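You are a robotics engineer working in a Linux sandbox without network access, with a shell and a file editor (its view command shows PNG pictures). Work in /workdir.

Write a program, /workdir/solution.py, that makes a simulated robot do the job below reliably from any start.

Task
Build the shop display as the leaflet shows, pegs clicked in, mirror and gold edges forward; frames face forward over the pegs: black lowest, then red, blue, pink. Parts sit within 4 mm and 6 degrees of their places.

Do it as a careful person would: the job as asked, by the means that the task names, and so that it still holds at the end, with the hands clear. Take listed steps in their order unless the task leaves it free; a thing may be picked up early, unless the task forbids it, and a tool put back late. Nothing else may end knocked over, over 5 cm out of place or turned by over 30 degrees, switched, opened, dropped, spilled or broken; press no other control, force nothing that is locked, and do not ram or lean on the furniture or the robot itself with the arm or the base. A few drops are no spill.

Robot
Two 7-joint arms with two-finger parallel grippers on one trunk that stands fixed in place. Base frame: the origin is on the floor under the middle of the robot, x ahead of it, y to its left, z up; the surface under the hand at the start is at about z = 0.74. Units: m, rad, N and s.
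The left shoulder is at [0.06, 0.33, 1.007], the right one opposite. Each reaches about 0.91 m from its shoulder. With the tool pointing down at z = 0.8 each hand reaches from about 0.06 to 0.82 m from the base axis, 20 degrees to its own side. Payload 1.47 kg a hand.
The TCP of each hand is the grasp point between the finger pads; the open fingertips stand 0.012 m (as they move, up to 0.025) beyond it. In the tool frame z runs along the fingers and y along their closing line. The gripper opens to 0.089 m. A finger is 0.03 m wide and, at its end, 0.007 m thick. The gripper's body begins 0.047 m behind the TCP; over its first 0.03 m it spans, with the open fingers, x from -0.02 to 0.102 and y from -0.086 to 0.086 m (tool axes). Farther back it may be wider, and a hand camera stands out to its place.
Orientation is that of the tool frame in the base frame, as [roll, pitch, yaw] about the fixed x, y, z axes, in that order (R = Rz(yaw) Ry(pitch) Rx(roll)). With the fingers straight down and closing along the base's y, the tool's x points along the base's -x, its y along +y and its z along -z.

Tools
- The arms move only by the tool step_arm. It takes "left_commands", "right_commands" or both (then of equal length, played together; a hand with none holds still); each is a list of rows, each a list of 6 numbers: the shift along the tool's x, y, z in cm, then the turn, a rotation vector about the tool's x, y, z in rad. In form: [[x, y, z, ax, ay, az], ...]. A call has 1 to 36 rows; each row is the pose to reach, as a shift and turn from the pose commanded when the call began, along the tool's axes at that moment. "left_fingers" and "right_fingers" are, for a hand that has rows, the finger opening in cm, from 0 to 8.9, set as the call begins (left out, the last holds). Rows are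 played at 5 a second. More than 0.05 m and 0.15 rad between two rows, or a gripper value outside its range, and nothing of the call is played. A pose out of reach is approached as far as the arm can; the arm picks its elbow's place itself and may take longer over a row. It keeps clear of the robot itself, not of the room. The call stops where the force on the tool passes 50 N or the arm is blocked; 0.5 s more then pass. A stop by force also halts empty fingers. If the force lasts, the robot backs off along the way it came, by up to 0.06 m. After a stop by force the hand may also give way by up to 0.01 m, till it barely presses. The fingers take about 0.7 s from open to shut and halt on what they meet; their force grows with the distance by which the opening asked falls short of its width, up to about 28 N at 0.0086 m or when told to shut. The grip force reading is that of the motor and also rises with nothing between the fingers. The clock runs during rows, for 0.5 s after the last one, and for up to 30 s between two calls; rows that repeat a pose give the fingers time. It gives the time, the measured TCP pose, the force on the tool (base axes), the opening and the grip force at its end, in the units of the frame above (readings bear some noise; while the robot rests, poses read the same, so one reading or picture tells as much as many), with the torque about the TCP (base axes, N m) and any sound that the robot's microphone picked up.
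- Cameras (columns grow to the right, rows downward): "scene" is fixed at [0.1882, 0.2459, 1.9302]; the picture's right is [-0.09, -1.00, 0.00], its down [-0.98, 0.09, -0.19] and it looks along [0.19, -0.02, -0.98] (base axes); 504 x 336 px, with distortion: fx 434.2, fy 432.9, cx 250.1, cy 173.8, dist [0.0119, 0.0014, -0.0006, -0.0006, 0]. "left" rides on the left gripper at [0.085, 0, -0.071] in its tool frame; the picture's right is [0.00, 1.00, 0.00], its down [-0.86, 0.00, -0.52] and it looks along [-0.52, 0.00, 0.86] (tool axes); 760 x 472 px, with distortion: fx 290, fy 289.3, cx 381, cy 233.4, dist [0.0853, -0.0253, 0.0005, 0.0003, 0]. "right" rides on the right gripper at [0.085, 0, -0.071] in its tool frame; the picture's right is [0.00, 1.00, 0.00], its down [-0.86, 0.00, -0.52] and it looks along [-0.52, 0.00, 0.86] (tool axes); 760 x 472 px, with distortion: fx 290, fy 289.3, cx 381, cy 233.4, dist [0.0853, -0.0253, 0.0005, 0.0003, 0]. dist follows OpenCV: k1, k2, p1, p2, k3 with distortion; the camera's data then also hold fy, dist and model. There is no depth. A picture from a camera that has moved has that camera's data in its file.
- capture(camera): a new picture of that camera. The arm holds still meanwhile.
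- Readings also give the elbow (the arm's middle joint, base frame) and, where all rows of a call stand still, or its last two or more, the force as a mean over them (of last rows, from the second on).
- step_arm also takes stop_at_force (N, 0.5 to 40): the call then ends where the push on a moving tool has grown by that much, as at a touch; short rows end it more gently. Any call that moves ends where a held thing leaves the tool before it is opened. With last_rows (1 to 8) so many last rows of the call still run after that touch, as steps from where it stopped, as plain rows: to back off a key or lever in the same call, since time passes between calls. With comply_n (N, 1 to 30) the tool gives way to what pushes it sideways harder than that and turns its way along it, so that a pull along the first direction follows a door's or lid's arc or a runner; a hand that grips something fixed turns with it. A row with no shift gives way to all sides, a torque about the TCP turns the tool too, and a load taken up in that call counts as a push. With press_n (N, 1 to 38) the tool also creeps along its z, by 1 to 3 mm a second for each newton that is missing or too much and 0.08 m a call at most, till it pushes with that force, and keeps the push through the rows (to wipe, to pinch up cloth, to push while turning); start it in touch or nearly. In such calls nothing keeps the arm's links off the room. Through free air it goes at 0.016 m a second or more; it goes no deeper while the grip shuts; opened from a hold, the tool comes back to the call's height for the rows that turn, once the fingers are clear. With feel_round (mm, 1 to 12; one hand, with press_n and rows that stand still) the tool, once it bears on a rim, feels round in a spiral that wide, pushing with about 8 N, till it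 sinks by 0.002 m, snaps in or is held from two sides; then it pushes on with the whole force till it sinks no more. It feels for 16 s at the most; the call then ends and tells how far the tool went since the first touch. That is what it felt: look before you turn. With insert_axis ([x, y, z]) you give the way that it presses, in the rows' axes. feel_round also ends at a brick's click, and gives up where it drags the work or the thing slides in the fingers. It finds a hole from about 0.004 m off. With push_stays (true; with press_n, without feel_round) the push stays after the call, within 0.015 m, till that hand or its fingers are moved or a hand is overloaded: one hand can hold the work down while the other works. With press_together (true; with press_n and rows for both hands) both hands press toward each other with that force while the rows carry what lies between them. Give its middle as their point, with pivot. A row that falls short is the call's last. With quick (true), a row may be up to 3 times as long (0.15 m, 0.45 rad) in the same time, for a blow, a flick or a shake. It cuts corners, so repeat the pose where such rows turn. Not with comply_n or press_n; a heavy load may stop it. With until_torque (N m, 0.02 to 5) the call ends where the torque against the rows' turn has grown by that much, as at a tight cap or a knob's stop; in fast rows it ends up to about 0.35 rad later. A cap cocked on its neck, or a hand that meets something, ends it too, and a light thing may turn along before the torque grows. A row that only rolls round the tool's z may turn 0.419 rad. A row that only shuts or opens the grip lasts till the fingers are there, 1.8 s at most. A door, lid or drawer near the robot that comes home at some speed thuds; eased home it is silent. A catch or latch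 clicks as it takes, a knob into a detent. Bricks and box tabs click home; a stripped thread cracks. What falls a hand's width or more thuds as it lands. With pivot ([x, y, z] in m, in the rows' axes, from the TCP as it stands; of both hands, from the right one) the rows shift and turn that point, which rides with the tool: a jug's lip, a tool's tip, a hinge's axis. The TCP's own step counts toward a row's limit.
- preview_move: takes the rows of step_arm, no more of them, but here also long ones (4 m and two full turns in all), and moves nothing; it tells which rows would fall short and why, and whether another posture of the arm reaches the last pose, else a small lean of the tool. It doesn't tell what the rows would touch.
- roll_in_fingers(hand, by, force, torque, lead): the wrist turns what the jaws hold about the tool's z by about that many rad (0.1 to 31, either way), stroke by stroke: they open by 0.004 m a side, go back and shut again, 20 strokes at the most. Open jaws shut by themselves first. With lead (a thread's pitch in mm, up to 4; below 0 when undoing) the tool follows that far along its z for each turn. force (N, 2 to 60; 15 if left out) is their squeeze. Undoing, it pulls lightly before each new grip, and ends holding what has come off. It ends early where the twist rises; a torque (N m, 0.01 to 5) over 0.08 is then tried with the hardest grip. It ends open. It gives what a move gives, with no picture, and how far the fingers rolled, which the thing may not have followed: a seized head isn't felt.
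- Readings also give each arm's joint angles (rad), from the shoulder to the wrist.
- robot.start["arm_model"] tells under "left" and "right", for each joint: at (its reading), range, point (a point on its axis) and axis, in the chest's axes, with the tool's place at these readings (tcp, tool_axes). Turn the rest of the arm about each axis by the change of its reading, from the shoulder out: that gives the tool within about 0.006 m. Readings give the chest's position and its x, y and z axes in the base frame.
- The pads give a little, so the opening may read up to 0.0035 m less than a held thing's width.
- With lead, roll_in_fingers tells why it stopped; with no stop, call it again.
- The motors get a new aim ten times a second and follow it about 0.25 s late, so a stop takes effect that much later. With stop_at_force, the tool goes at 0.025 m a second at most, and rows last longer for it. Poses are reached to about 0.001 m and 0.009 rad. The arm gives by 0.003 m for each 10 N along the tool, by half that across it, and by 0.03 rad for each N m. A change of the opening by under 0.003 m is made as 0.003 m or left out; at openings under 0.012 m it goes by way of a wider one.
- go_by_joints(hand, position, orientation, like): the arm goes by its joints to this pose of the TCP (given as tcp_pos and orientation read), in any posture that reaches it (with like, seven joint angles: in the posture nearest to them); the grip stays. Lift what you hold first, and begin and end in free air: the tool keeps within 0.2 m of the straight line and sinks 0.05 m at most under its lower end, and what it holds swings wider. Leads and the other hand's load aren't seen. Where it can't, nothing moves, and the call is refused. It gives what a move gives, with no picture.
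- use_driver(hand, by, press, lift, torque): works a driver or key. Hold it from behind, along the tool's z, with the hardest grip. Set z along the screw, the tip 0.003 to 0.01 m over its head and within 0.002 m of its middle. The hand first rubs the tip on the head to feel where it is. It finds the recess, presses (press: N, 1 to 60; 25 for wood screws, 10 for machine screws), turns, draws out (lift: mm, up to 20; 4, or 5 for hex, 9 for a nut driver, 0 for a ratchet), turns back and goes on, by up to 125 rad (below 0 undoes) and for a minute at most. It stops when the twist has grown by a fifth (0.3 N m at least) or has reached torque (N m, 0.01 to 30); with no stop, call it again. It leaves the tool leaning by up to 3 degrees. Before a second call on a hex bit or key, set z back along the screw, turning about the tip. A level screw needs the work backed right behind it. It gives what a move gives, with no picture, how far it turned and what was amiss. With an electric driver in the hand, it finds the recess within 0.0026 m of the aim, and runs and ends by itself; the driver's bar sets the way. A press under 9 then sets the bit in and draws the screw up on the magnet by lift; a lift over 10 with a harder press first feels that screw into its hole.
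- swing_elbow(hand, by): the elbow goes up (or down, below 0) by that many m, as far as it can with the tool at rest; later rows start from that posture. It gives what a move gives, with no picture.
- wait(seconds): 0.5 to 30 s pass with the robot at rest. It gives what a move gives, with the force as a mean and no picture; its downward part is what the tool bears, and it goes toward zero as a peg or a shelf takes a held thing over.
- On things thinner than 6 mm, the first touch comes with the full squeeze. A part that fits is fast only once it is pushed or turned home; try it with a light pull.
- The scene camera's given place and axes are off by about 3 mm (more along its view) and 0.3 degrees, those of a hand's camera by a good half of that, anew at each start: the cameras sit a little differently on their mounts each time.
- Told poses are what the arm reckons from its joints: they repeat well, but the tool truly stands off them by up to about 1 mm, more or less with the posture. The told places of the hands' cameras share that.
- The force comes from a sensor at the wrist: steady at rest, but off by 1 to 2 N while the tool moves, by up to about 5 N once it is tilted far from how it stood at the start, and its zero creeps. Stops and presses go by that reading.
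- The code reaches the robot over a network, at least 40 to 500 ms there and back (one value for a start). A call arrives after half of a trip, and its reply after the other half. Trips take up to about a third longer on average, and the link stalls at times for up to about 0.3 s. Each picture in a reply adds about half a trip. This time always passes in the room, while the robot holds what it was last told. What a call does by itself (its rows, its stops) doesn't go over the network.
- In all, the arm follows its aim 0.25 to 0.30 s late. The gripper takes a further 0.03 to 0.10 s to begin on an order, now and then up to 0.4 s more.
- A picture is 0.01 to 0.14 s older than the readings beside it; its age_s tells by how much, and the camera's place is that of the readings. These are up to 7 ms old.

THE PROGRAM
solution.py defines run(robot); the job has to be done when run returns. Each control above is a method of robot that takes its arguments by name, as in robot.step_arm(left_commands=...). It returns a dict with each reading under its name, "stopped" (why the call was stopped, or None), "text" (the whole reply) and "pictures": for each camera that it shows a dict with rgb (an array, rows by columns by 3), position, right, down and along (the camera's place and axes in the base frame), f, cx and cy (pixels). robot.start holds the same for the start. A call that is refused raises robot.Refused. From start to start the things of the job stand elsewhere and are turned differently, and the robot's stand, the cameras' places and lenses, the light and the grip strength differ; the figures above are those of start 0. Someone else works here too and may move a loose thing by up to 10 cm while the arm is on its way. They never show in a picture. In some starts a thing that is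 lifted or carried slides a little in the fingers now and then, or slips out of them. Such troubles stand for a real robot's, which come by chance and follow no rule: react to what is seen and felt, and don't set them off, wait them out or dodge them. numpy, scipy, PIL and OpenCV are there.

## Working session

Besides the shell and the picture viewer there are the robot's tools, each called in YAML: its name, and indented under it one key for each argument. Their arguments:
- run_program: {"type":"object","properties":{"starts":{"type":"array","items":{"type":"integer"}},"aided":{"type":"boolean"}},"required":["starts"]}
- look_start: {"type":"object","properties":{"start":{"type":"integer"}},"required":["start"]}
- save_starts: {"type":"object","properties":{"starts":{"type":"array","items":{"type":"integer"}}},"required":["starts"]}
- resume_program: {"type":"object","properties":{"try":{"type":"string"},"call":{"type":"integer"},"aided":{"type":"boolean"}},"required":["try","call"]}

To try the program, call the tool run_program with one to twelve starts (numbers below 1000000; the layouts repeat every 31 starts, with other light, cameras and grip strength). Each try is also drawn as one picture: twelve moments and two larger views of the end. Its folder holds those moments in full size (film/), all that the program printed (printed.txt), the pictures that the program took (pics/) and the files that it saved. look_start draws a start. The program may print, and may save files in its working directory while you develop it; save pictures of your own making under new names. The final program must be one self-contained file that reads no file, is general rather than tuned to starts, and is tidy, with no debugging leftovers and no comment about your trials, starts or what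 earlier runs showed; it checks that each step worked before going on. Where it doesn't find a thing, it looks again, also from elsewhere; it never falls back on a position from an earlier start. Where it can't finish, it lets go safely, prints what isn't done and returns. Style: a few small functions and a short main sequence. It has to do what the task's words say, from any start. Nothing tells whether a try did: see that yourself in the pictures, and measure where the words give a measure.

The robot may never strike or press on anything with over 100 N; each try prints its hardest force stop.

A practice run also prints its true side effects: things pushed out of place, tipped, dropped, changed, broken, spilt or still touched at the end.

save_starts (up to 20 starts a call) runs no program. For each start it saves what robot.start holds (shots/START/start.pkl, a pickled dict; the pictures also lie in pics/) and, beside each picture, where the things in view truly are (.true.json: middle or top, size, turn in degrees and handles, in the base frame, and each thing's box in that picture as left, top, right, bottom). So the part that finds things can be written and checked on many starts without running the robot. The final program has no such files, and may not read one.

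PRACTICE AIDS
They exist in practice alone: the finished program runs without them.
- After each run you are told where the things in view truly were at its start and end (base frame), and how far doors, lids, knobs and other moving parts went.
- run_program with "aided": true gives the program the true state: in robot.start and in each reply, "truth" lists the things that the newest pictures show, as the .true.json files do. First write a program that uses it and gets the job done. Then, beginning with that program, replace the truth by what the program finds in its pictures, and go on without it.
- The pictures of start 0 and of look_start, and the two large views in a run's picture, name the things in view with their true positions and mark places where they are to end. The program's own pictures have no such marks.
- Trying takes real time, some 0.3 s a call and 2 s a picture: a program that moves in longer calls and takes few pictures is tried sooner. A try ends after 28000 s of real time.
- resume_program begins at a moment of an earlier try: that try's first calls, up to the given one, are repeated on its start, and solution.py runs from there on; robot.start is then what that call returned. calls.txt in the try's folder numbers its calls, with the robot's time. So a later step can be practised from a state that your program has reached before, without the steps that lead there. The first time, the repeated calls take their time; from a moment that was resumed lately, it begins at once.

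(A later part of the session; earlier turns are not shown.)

```bash
cd /workdir && wc -l src/* && cat src/a_geometry.py src/b_vision.py
```

```text
  223 src/a_geometry.py
  309 src/b_vision.py
  235 src/c_arms.py
  167 src/d_parts.py
  258 src/e_bench.py
  192 src/f_plans.py
  225 src/g_skills.py
  147 src/h_run.py
 1756 total
"""Builds the shop display of the leaflet from the parts on the bench.

Every part, rack and gripper is a set of painted boxes. The same boxes serve to find a part in the
pictures, to measure its pose, and to keep the arms clear. Poses are 4 x 4 matrices; shapes are in mm.
"""
import contextlib
import functools
import itertools
import math
from dataclasses import dataclass, field, replace

import cv2
import numpy as np
from scipy.linalg import block_diag
from scipy.spatial.transform import Rotation

MM = 0.001
TABLE = 0.74
X, Y, Z = np.eye(3)
RANDOM = np.random.default_rng(0)


# ---------------------------------------------------------------- poses and boxes

def pose(at=(0, 0, 0), turn=(0, 0, 0)):
    at, turn = np.broadcast_arrays(np.array(at, float), np.array(turn, float))
    result = np.zeros(at.shape[:-1] + (4, 4))
    result[..., :3, :3] = Rotation.from_rotvec(turn.reshape(-1, 3).copy()).as_matrix().reshape(at.shape + (3,))
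    result[..., :3, 3], result[..., 3, 3] = at, 1
    return result


def pose_of(x, y, z, at):
    result = np.eye(4)
    result[:3] = np.transpose([x, y, z, at])
    return result


def turn_about(point, turn):
    return pose(point) @ pose(turn=turn) @ pose(-np.asarray(point))


def turn_of(poses):
    return Rotation.from_matrix(poses[..., :3, :3]).as_rotvec()


def place(poses, points):
    """Points of a body in the outer frame, for one pose or many."""
    if np.ndim(points) == 1:
        return poses[..., :3, :3] @ points + poses[..., :3, 3]
    return points @ poses[..., :3, :3].swapaxes(-1, -2) + poses[..., None, :3, 3]


def length(vectors):
    return np.linalg.norm(vectors, axis=-1)


def unit(vectors):
    return vectors / (length(vectors)[..., None] + 1e-12)


inverse = np.linalg.inv
BOX = np.dtype([('pose', float, (4, 4)), ('half', float, 3), ('paint', 'U8')])
SIGNS = np.array(list(itertools.product((-1, 1), repeat=3)))


def box(paint, *spans):
    """A box from its spans along x, y and z; a single number stands for a span about zero."""
    ends = np.array([span if np.ndim(span) else (-span, span) for span in spans]) * MM
    return np.array([(pose(ends.mean(1)), np.ptp(ends, axis=1) / 2, paint)], BOX)


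def wire(paint, points, deep, wide):
    """Bars from point to point, so deep along y and so wide across."""
    bars = []
    for a, b in zip(np.array(points[:-1]), np.array(points[1:])):
        along = unit(b - a)
        across = unit(np.cross(along, Y))
        bars.append((pose_of(along, np.cross(across, along), across, (a + b) / 2 * MM),
                     np.array([length(b - a), deep, wide]) / 2 * MM, paint))
    return np.array(bars, BOX)


def cylinder(paint, radius, span, sides=8):
    half = math.pi / sides
    slab = box(paint, radius * math.cos(half), radius * math.sin(half), span)
    return moved(slab, pose(turn=np.outer(np.arange(sides // 2) * 2 * half, Z))).ravel()


def moved(boxes, poses):
    placed = poses[..., None, :, :] @ boxes['pose']
    result = np.broadcast_to(boxes, placed.shape[:-2]).copy()
    result['pose'] = placed
    return result


def joined(groups):
    return np.concatenate([np.zeros(0, BOX), *groups])


def corners(boxes):
    return place(boxes['pose'], SIGNS * boxes['half'][..., None, :])


def cast(origin, rays, boxes):
    """For each ray: how far along it the first box is met, which box that is, and its normal there."""
    axes, half = boxes['pose'][:, :3, :3], boxes['half'].T[..., None].astype('f4')
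    start = np.einsum('mi,mij->jm', origin - boxes['pose'][:, :3, 3], axes)[..., None].astype('f4')
    ways = (axes.transpose(2, 0, 1) @ rays.T + 1e-9).astype('f4')
    middle, spread = -start / ways, half / np.abs(ways)
    enters, leaves = middle - spread, (middle + spread).min(0)
    enter = enters.max(0)
    enter[(enter > leaves) | (enter < 0)] = np.inf
    first, each = enter.argmin(0), np.arange(len(rays))
    normals = axes[first, :, enters[:, first, each].argmax(0)]
    return enter[first, each], first, -normals * np.sign((normals * rays).sum(1))[:, None]


def separation(a, b):
    """For pairs of boxes: the widest gap between them along any of their axes, or across two of them."""
    u, v = (np.ascontiguousarray(boxes['pose'][:, :3].transpose(2, 1, 0), 'f4') for boxes in (a, b))
    crossed = np.cross(u[:3, None], v[None, :3], axis=2).reshape(9, 3, -1)
    lines = np.concatenate([u[:3], v[:3], crossed])
    spans = np.concatenate([u[:3] * a['half'].T[:, None], v[:3] * b['half'].T[:, None], u[3:] - v[3:]], dtype='f4')
    along, sizes = np.abs(np.einsum('lin,sin->sln', lines, spans)), np.linalg.norm(lines, axis=1)
    return ((along[6] - along[:6].sum(0) - 1e-7) / (sizes + 1e-6)).max(0)


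def clearance(bodies, obstacles, enough=0.03):
    """For each row of boxes, its gap to the obstacles (below zero where they overlap)."""
    flat, gaps = bodies.ravel(), np.full(bodies.size, enough)
    points, radii = flat['pose'][:, :, 3].T.astype('f4', order='C'), length(flat['half']).astype('f4')
    near = [np.flatnonzero((np.abs(to_local @ points) - half).max(0) < radii + enough) for to_local, half in
            zip(inverse(obstacles['pose'])[:, :3].astype('f4'), obstacles['half'][..., None].astype('f4'))]
    own, other = np.concatenate([np.zeros(0, int), *near]), np.repeat(np.arange(len(near)), [len(each) for each in near])
    for first in range(0, len(own), 2000):
        pairs = slice(first, first + 2000)
        np.minimum.at(gaps, own[pairs], separation(flat[own[pairs]], obstacles[other[pairs]]))
    return gaps.reshape(bodies.shape).min(-1)


class Shape:
    """Boxes, with points along their edges that the pictures are compared with."""

    def __init__(self, *groups):
        self.boxes = joined(groups)
        self.corners = corners(self.boxes).reshape(-1, 3)
        self.centre = (self.corners.min(0) + self.corners.max(0)) / 2
        self.size = length(np.ptp(self.corners, axis=0))
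        edges = []
        for frame, half, paint in self.boxes:
            for axis in np.flatnonzero(half > 1.9 * MM):
                count = math.ceil(math.sqrt(half[axis] / self.size * 250))
                along = np.outer((np.arange(count) + 0.5) / count * 2 - 1, frame[:3, axis] * half[axis])
                for signs in SIGNS[SIGNS[:, axis] > 0] * (np.arange(3) != axis):
                    inward = -frame[:3, :3] @ (signs * np.minimum(half, self.size / 30))
                    edges += [(point, frame[:3, axis], frame[:3, :3] @ signs, inward, paint)
                              for point in place(frame, signs * half) + along]
        edges = np.array(edges, [(name, float, 3) for name in ('at', 'along', 'out', 'in')] + [('paint', 'U8')])
        local = place(inverse(self.boxes['pose']), edges['at'] + 0.2 * MM * edges['out'])
        self.edges = RANDOM.permutation(edges[~(np.abs(local) < self.boxes['half'][:, None]).all(2).any(0)])


# ---------------------------------------------------------------- the parts
# Axes as in the finished display: x to the viewer's right, y to the back, z up, from the middle of the foot.

def side_panel():
    treads = [box('navy', 2.5, (50 * k - 111, 50 * k - 61), (0, 34 + 28 * k)) for k in range(4)]
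    tabs = [box('navy', 2.5, (50 * k - 96, 50 * k - 76), (34 + 28 * k, 39 + 28 * k)) for k in range(4)]
    prongs = [box('navy', 2.5, span, (116, 150)) for span in ((89, 97.5), (102.5, 111))]
    return Shape(*treads, *tabs, box('navy', 2.5, (89, 111), (0, 116)), *prongs)


def spectacles(paint):
    angles = np.linspace(0, 2 * math.pi, 13)
    rim = np.c_[34.4 + 25.1 * np.cos(angles), -1.4 + 1.9 * np.cos(angles), 23.3 + 21.6 * np.sin(angles)]
    front = ((rim, 2.5), ([(0, -4.2, 34.8), (10, -3.1, 32.1)], 2.9), ([(57, 0.4, 31.4), (68, 3.6, 31.4)], 4.3))
    inner = [(-66, 6.2, 32.4), (15.9, 6.4, 32.3), (32, 6.6, 25.3), (55.7, 6.4, 2)]
    outer = [(66, 6.2, 32.4), (-15.7, 17.8, 32.3), (-31, 20.1, 25.3), (-54.6, 23.3, 2)]
    return Shape(*(wire(paint, np.multiply(points, (side, 1, 1)), 3.6, wide) for side in (-1, 1) for points, wide in front),
                 wire(paint, inner, 2, 3.8), wire(paint, outer, 2, 3.8))


PLINTH = Shape(box('wood', 98, 128, (0, 17.5)), box('shade', 50.3, (-118.3, -113.7), (17.5, 17.6)),
               *(box('shade', (x - 2.8, x + 2.8), (-102.3, 120.3), (17.5, 17.6)) for x in (-78, 78)),
               *(box('wood', span, 128, (17.5, 20)) for span in ((-98, -90), (90, 98))),
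               *(box('wood', 98, span, (17.5, 20)) for span in ((-128, -124), (124, 128))))
PANEL = side_panel()
SHELF = Shape(box('white', 90, (-20, 24), (0, 5)), box('gold', 90, (-24, -20), (0, 5)),
              box('shade', 2.7, (-13.7, -8.3), (-0.1, 5.1)),
              *(box('shade', (x - 2.9, x + 2.9), 10.4, (-0.1, 5.1)) for x in (-78, 78)))
PEG = Shape(cylinder('gold', 3, (0, 5)), cylinder('gold', 6.5, (5, 17), 12), cylinder('gold', 5, (16.8, 20.8)))
MIRROR = Shape(box('white', 90, 2, (0, 100)), box('white', 30, 2, (100, 112)), box('glass', 71, (-2.1, -2), (16, 94)))
HEADER = Shape(box('teal', 75, 6, (0, 40)))
PLATE = Shape(box('red', 50, 2, (0, 34)))
FRAMES = {paint: spectacles(paint) for paint in ('black', 'red', 'blue', 'pink')}

RAILS = Shape(*(box('grey', (x - 6, x + 6), 150, (0, 12)) for x in (-50, 50)))
PANEL_RACK = Shape(box('grey', 37, 120, (0, 17)))
MIRROR_RACK = Shape(box('grey', (-200, 100), (-87, 13), (0, 17)))
DISH = Shape(box('purple', 25, 25, (0, 15)))
CARTON = Shape(box('card', 80, 55, (0, 90)))
LEAFLET = Shape(moved(box('white', 212, (0, 4), (0, 300)), pose(turn=-0.496 * X)))


def tip_of(opening):
    """How far the fingertips stand beyond the TCP."""
    return -0.0305 + math.sqrt(0.055 ** 2 - (opening / 2 - 0.009) ** 2)


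def fingers(opening, pieces=((14.8, 7.5, 17.5, 0), (14.8, 8.5, 38, 17.5))):
    """Pairs of boxes, each so wide, so thick from the pad outward, and from so far to so far behind the tip."""
    tip, pad = tip_of(opening) / MM, opening / 2 / MM
    return joined(box('black', wide, sorted((side * pad, side * (pad + thick))), (tip - far, tip - near))
                  for wide, thick, far, near in pieces for side in (-1, 1))


def gripper(opening):
    """Fingers, knuckles, body and camera in the tool frame."""
    knuckles = (7.5, 55 - 0.11 * opening / MM, 107, 62)
    return joined([fingers(opening, ((14.8, 7.5, 38, 0), (10, 15, 38, 12), (15, 23, 54, 38), (15, 33, 72, 54), knuckles)),
                   box('white', (-22, 28), 52, (-85, -47)), box('white', (-55, 38), 50, (-160, -85)),
                   box('black', (28, 105), 17, (-110, -58))])


# ---------------------------------------------------------------- seeing

ANY = (-9, -9, 369, 369)
PAINTS = {  # Ranges of hue (degrees), saturation and brightness: from, wholly from, wholly to, to.
    'table': [((125, 140, 158, 167), (0.15, 0.27, 0.6, 0.7), (0.15, 0.25, 2, 2))],
    'teal': [((161, 170, 190, 198), (0.2, 0.33, 2, 2), (0.06, 0.14, 2, 2)),
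             ((152, 160, 190, 198), (0.56, 0.68, 2, 2), (0.06, 0.14, 2, 2))],
    'navy': [((180, 200, 242, 255), (0.1, 0.2, 2, 2), (0.02, 0.08, 0.68, 0.8))],
    'blue': [((175, 212, 245, 258), (0.28, 0.45, 2, 2), (0.12, 0.22, 2, 2))],
    'red': [((-16, -8, 12, 26), (0.25, 0.52, 2, 2), (0.15, 0.28, 2, 2))],
    'pink': [((-40, -25, 8, 25), (0.06, 0.17, 0.42, 0.55), (0.36, 0.52, 2, 2))],
    'gold': [((36, 42, 65, 95), (0.28, 0.45, 2, 2), (0.14, 0.26, 2, 2)),
             ((28, 36, 105, 122), (0.5, 0.62, 2, 2), (0.05, 0.1, 0.33, 0.45))],
    'wood': [((18, 25, 41, 48), (0.2, 0.3, 0.8, 2), (0.12, 0.3, 2, 2))],
    'card': [((18, 25, 56, 66), (0.25, 0.36, 2, 2), (0.12, 0.24, 2, 2))],
    'purple': [((250, 265, 300, 315), (0.25, 0.4, 2, 2), (0.06, 0.14, 2, 2))],
    'white': [(ANY, (-1, -1, 0.17, 0.27), (0.5, 0.72, 2, 2))],
    'grey': [(ANY, (-1, -1, 0.16, 0.28), (-1, -1, 0.7, 0.85))],
    'black': [(ANY, (-1, -1, 0.36, 0.52), (-1, -1, 0.17, 0.42))],
    'shade': [(ANY, (-1, -1, 2, 2), (-1, -1, 0.35, 0.7))],
    'glass': [(ANY, (-1, -1, 2, 2), (-1, -1, 0.5, 0.7))]}


class View:
    """A picture freed of its distortion, with the pose of its camera and the robot's boxes at that time."""

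    def __init__(self, picture, camera, robot_boxes, gain):
        self.camera, self.robot_boxes, self.gain, self.known = camera, robot_boxes, gain, {}
        self.focal, self.middle = np.array([picture['f'], picture['fy']]), np.array([picture['cx'], picture['cy']]) - 0.5
        self.lens = np.r_[np.c_[np.diag(self.focal), self.middle], [Z]]
        whole = np.dstack([picture['rgb'], np.full(picture['rgb'].shape[:2], 255)]).astype(np.uint8)
        flat = cv2.undistort(whole, self.lens, np.array(picture['dist'], float))
        self.rgb, self.valid = cv2.GaussianBlur(flat[..., :3], (0, 0), 0.5), (flat[..., 3] == 255).astype(np.uint8)
        self.hsv = cv2.cvtColor(self.rgb, cv2.COLOR_RGB2HSV_FULL)

    def project(self, points):
        local = (points - self.camera[:3, 3]) @ self.camera[:3, :3]
        return local[..., :2] / np.maximum(local[..., 2:], 0.005) * self.focal + self.middle, local[..., 2]

    def rays(self, pixels):
        return np.c_[(pixels - self.middle) / self.focal, np.ones(len(pixels))] @ self.camera[:3, :3].T

    def likeness(self, paint):
        """How much each pixel looks like this paint, from 0 to 255."""
        if paint not in self.known:
            level, ramp, layers = np.arange(256) / 256, (0, 255, 255, 0), []
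            for hue, saturation, brightness in PAINTS[paint]:
                table = np.dstack([np.interp((level * 360 - hue[0]) % 360 + hue[0] + 1e-6, hue, ramp),
                                   np.interp(level, saturation, ramp), np.interp(level * self.gain, brightness, ramp)])
                h, s, v = cv2.split(cv2.LUT(self.hsv, table.astype(np.uint8)))
                layers.append(np.minimum(np.minimum(h, s), v))
            self.known[paint] = np.max(layers, 0) * self.valid
        return self.known[paint]

    def cover(self, boxes):
        mask = np.zeros_like(self.valid)
        for pixels, depth in zip(*self.project(corners(boxes))):
            if depth.max() > 0.005:
                cv2.fillConvexPoly(mask, cv2.convexHull(np.rint(pixels).astype(np.int32)), 1)
        return grown(mask, 2)

    def evidence(self, paints, others):
        """Likeness to each paint, without the pixels that the robot and other things account for."""
        told = np.maximum(self.cover(self.robot_boxes) * 255, grown(255 - grown(255 - self.likeness('black'), 9), 9) * ('black' in paints))
        for paint in set(others['paint']):
            told = np.maximum(told, self.cover(others[others['paint'] == paint]) * self.likeness(paint))
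        return np.array([cv2.subtract(self.likeness(paint), grown(told, 1)) for paint in paints])


def grown(image, pixels):
    return cv2.dilate(image, np.ones((2 * pixels + 1,) * 2, np.uint8))


def sample(image, pixels):
    return cv2.remap(image, pixels.astype('f4'), None, cv2.INTER_LINEAR) if len(pixels) else np.zeros(pixels.shape[:2])


@dataclass
class Play:
    """How far a thing may be off: within a plane (shift, turn) and out of it (lift, tilt)."""
    shift: float
    turn: float
    lift: float = 1 * MM
    tilt: float = 0.004
    normal: np.ndarray = field(default_factory=Z.copy)

    def spread(self):
        along, zero = np.outer(self.normal, self.normal), np.zeros((3, 3))
        across = np.eye(3) - along
        return np.block([[self.shift * across + self.lift * along, zero], [zero, self.turn * along + self.tilt * across]])


def nudged(poses, pivot, steps):
    centre = place(poses, pivot)
    return pose(centre + steps[..., :3], steps[..., 3:]) @ pose(-centre) @ poses


class Search:
    """Finds poses that put a shape's paints inside its edges, and not outside them."""

    def __init__(self, shape, views, others):
        edges = shape.edges[shape.edges['paint'] != 'glass'][:200]
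        paints, self.paint = np.unique(edges['paint'], return_inverse=True)
        self.shape, self.views = shape, views
        self.points = np.stack([edges['at'] + edges['in'], edges['at'] + edges['out'] * max(2.5 * MM, shape.size / 40)], 1)
        self.sharp = [view.evidence(paints, others) for view in views]
        self.soft = [np.array([cv2.blur(layer, (5, 5)) for layer in layers]) for layers in self.sharp]

    def score(self, poses, images, count):
        points = self.points[:count].reshape(-1, 3)
        points, total = np.c_[points, np.ones(len(points))].T.astype('f4'), 0
        weights = np.tile(np.float32([1, -0.7]), points.shape[1] // 2)
        for view, layers in zip(self.views, images):
            rows = (view.lens @ inverse(view.camera)[:3] @ poses).astype('f4').swapaxes(0, 1)
            u, v, depth = rows @ points
            depth = np.maximum(depth, 0.005)
            v = np.clip(v / depth, 0, layers.shape[1] - 1) + np.repeat(self.paint[:count], 2).astype('f4') * layers.shape[1]
            total = total + cv2.remap(np.concatenate(layers), u / depth, v, cv2.INTER_NEAREST) @ weights
        return total

    def guesses(self, resting, inside):
        """Poses like the resting ones, turned anyhow, with a point of the shape on a pixel of its paint."""
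        main, count = np.bincount(self.paint).argmax(), 24000 // len(self.views)
        found = [resting[:1]]
        for view, layers in zip(self.views, self.sharp):
            pixels = np.argwhere(layers[main] > 100)[:, ::-1]
            if len(pixels):
                poses = pose(turn=np.outer(RANDOM.uniform(0, 2 * math.pi, count), Z)) @ RANDOM.choice(resting, count)
                own = place(poses, RANDOM.choice(self.points[self.paint == main, :1], count))[:, 0]
                rays, eye = view.rays(RANDOM.choice(pixels, count)), view.camera[:3, 3]
                poses[:, :3, 3] += eye + rays * ((own[:, 2] - eye[2]) / np.minimum(rays[:, 2], -0.01))[:, None] - own
                found.append(poses[inside(place(poses, self.shape.centre))])
        return np.concatenate(found)

    def distinct(self, poses, scores, count):
        """The best poses, leaving out those that are nearly the same as a better one."""
        marks, left, picked = place(poses, self.points[:12, 0]), np.argsort(-scores), []
        while len(left) and len(picked) < count:
            picked.append(left[0])
            left = left[length(marks[left] - marks[left[0]]).max(1) > max(5 * MM, self.shape.size / 25)]
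        return poses[picked]

    def climb(self, poses, play, keep):
        """The best poses reached from these by ever smaller random steps, best first."""
        poses = poses[np.argsort(-self.score(poses, self.soft, 24))[:2500]]
        poses = self.distinct(poses, self.score(poses, self.soft, 80), keep)
        for stage in range(10):
            steps = RANDOM.normal(size=(len(poses), 24 + 4 * stage, 6)) @ play.spread() * 0.72 ** stage
            steps *= RANDOM.random(steps.shape[:2])[..., None] * (np.arange(steps.shape[1]) > 0)[:, None]
            tries = nudged(poses[:, None], self.shape.centre, steps)
            scores = self.score(tries.reshape(-1, 4, 4), self.soft if stage < 6 else self.sharp, 80 + 13 * stage)
            scores = scores.reshape(len(poses), -1)
            poses = self.distinct(tries[np.arange(len(poses)), scores.argmax(1)], scores.max(1), max(3, len(poses) * 0.72))
        return poses


class Outline:
    """The edges of a shape that show in a view, and what lies on their two sides."""

    def __init__(self, view, shape, where, others):
        edges = shape.edges[:800]
        pixels, depth = view.project(place(where, edges['at']))
        along, out = (view.project(place(where, edges['at'] + 1e-4 * edges[way]))[0] - pixels for way in ('along', 'out'))
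        normals = unit(along[:, ::-1] * (1, -1))
        normals *= np.where((normals * out).sum(1) < 0, -1, 1)[:, None]
        keep = (depth > 0.03) & (length(along) * depth > 0.006)
        keep &= sample(view.valid, pixels[:, None] + normals[:, None] * [[-4], [4]]).min(1) > 0
        others = joined([others, view.robot_boxes])
        spots = view.project(corners(others))[0]
        near = (spots.max(1) > pixels.min(0) - 2).all(1) & (spots.min(1) < pixels.max(0) + 2).all(1)
        boxes, eye = joined([moved(shape.boxes, where), others[near]]), view.camera[:3, 3]
        keep[keep] = cast(eye, view.rays(pixels[keep]), boxes)[0] > depth[keep] - 0.8 * MM
        pixels, normals, depth = pixels[keep], normals[keep], depth[keep]
        paint, own, upness, hidden = [], [], [], False
        for side in (-1.2, 1.2):
            far, which, normal = cast(eye, view.rays(pixels + side * normals), boxes)
            paint.append(np.where(np.isinf(far), 'table', boxes['paint'][which]))
            own.append(np.isfinite(far) & (which < len(shape.boxes)))
            upness.append(np.where(np.isinf(far), 1, normal[:, 2]))
            hidden = hidden | (~own[-1] & (far < depth - 2 * MM))
        same, step = paint[0] == paint[1], upness[0] - upness[1]
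        shows = own[0] & ~hidden & (~same | (np.abs(step) > 0.6))
        self.view, self.at, self.normals = view, edges['at'][keep][shows], normals[shows]
        self.inner, self.outer = paint[0][shows], np.where(own[1], paint[1], '')[shows]
        self.crease = (same * np.sign(step))[shows, None]

    def measure(self, where, reach):
        """For each edge point: the pixel where the edge is seen, and how clearly."""
        view, offsets = self.view, np.arange(-2 * reach - 3, 2 * reach + 4) / 2
        pixels = view.project(place(where, self.at))[0]
        lines = pixels[:, None] + self.normals[:, None] * offsets[:, None]
        colours = sample(view.rgb, lines).astype(float)
        slope = length(colours[:, 4:-2] - colours[:, 2:-4])
        darkens = np.sign(colours[:, :-6].sum(2) - colours[:, 6:].sum(2))
        fits = np.zeros_like(slope)
        for paint in set(self.inner) | set(self.outer) - {''}:
            like = sample(view.likeness(paint), lines) / 255
            before, after = like[:, :-6], like[:, 6:]
            inner = np.where(self.crease, (darkens == self.crease) * np.minimum(before, after) * 0.6, before - after)
            fits = np.maximum(fits, (self.inner == paint)[:, None] * inner)
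            fits = np.maximum(fits, (self.outer == paint)[:, None] * (self.crease == 0) * (after - before))
        offsets = offsets[3:-3]
        best = (np.sqrt(slope) * fits * np.exp(-(offsets / reach) ** 2)).argmax(1)
        centre, each = offsets[best], np.arange(len(best))
        for _ in range(3):
            weights = slope ** 2 * np.exp(-(offsets - centre[:, None]) ** 2 / 1.5) + 1e-9
            centre = weights @ offsets / weights.sum(1)
        clear = np.minimum(1, 2.5 * fits[each, best]) * np.clip(slope[each, best] / 6 - 0.5, 0, 1)
        return pixels + self.normals * centre[:, None], clear

    def errors(self, where, seen, pivot):
        """How far the seen edges are from the shape's, and how that changes with a small step of the shape."""
        view, points = self.view, place(where, self.at)
        pixels, depth = view.project(points)
        by_shift = np.c_[self.normals * view.focal, -(self.normals * (pixels - view.middle)).sum(1)] / depth[:, None]
        by_shift = by_shift @ view.camera[:3, :3].T
        return ((seen - pixels) * self.normals).sum(1), np.c_[by_shift, np.cross(points - place(where, pivot), by_shift)]


@dataclass
class Fit:
    pose: np.ndarray
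    matched: float = 0.0
    expected: int = 0

    @property
    def share(self):
        return self.matched / (self.expected + 4)

    @property
    def worth(self):
        return self.share * self.matched


def fit(shape, views, others, start, play, guess=None, pivot=None):
    """Lays the shape's edges on those in the views, keeping within the play about the guess.

    Blur moves all edges in or out a little. That swell is found along with the pose, lest it be taken for distance.
    """
    where, guess, swell = start, start if guess is None else guess, 0
    pivot, stiffness = shape.centre if pivot is None else pivot, block_diag(inverse(play.spread() @ play.spread()), 1 / 0.4 ** 2)
    for stage, reach in enumerate((7, 4, 3, 3)):
        if stage % 2 == 0:
            outlines = [o for o in (Outline(view, shape, where, others) for view in views) if len(o.at) > 3]
        if not outlines:
            return Fit(start)
        seen, clear = zip(*(o.measure(where, reach) for o in outlines))
        clear = np.concatenate(clear)
        for scale in np.geomspace(reach * 0.7, reach * 0.3, 4):
            errors, slopes = map(np.concatenate, zip(*(o.errors(where, s, pivot) for o, s in zip(outlines, seen))))
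            errors, slopes = errors - swell, np.c_[slopes, np.ones(len(slopes))]
            weights = clear / (1 + (errors / scale) ** 2) ** 2
            weights *= 1.5 * min(1, 60 / (weights.sum() + 1e-9))
            off = np.r_[place(where, pivot) - place(guess, pivot), turn_of(where @ inverse(guess)), swell]
            step = np.linalg.solve(slopes.T * weights @ slopes + stiffness, slopes.T @ (weights * errors) - stiffness @ off)
            where, swell = nudged(where, pivot, step[:6]), np.clip(swell + step[6], -1, 1)
    return Fit(where, (clear * np.exp(-(errors / 1.5) ** 2)).sum(), len(clear))


def calibrated(mount, views, opening):
    """The camera's true pose on its hand, from where the open fingers show in views taken in the tool frame."""
    shape, play = Shape(fingers(opening)), Play(1.8 * MM, 0.002, 1.8 * MM, 0.002)
    found = Fit(np.eye(4))
    for _ in range(2):
        found = fit(shape, views, gripper(opening)[4:10], found.pose, play, np.eye(4), mount[:3, 3])
    return inverse(found.pose) @ mount if found.share > 0.5 else mount


def best_fit(shape, views, others, starts, play):
    return max((fit(shape, views, others, start, play) for start in starts), key=lambda found: found.worth)


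def turned_round(shape, where):
    """The pose that is most easily taken for this one."""
    return where @ turn_about(shape.centre, math.pi * (X if shape is PEG else Z))


def refit(shape, views, others, starts, play, roam):
    """The fit at the first of these poses, unless one within the roaming play of any of them is clearly better."""
    near = fit(shape, views, others, starts[0], play)
    steps = RANDOM.normal(size=(300, len(starts), 6)) @ roam.spread()
    poses = Search(shape, views, others).climb(nudged(np.array(starts), shape.centre, steps).reshape(-1, 4, 4), roam, 12)
    far = best_fit(shape, views, others, poses[:2], play)
    return far if far.worth > 1.15 * near.worth + 0.5 else near


def find(shape, views, others, resting, play, inside):
    """Looks for a shape wherever its centre is inside, in poses like the resting ones."""
    search = Search(shape, views, others)
    poses = search.climb(search.guesses(resting, inside), replace(play, shift=shape.size / 4, turn=0.6), 48)
    return best_fit(shape, views, others, [*poses[:3], turned_round(shape, poses[0])], play)


def bench_outline(views):
    """The corners of the green top, from where the views show it."""
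    xs, ys = np.meshgrid(np.arange(0.1, 1.2, 0.005), np.arange(-0.7, 1.1, 0.005))
    cells = np.dstack([xs, ys, np.full_like(xs, TABLE)])
    green = np.any([sample(view.likeness('table') * (view.hsv[..., 1] > 80), view.project(cells)[0]) > 128 for view in views], 0)
    pieces = cv2.connectedComponents(cv2.erode(green.astype(np.uint8), np.ones((3, 3), np.uint8)))[1]
    largest = np.bincount(pieces[pieces > 0]).argmax()
    return cv2.convexHull(cells[pieces == largest][:, :2].astype('f4'))[:, 0]


def within(outline, points):
    """How far the points lie inside a convex outline."""
    inward = unit((np.roll(outline, -1, 0) - outline)[:, ::-1] * (-1, 1))
    return (points[..., :2] @ inward.T - (outline * inward).sum(1)).min(-1)
```

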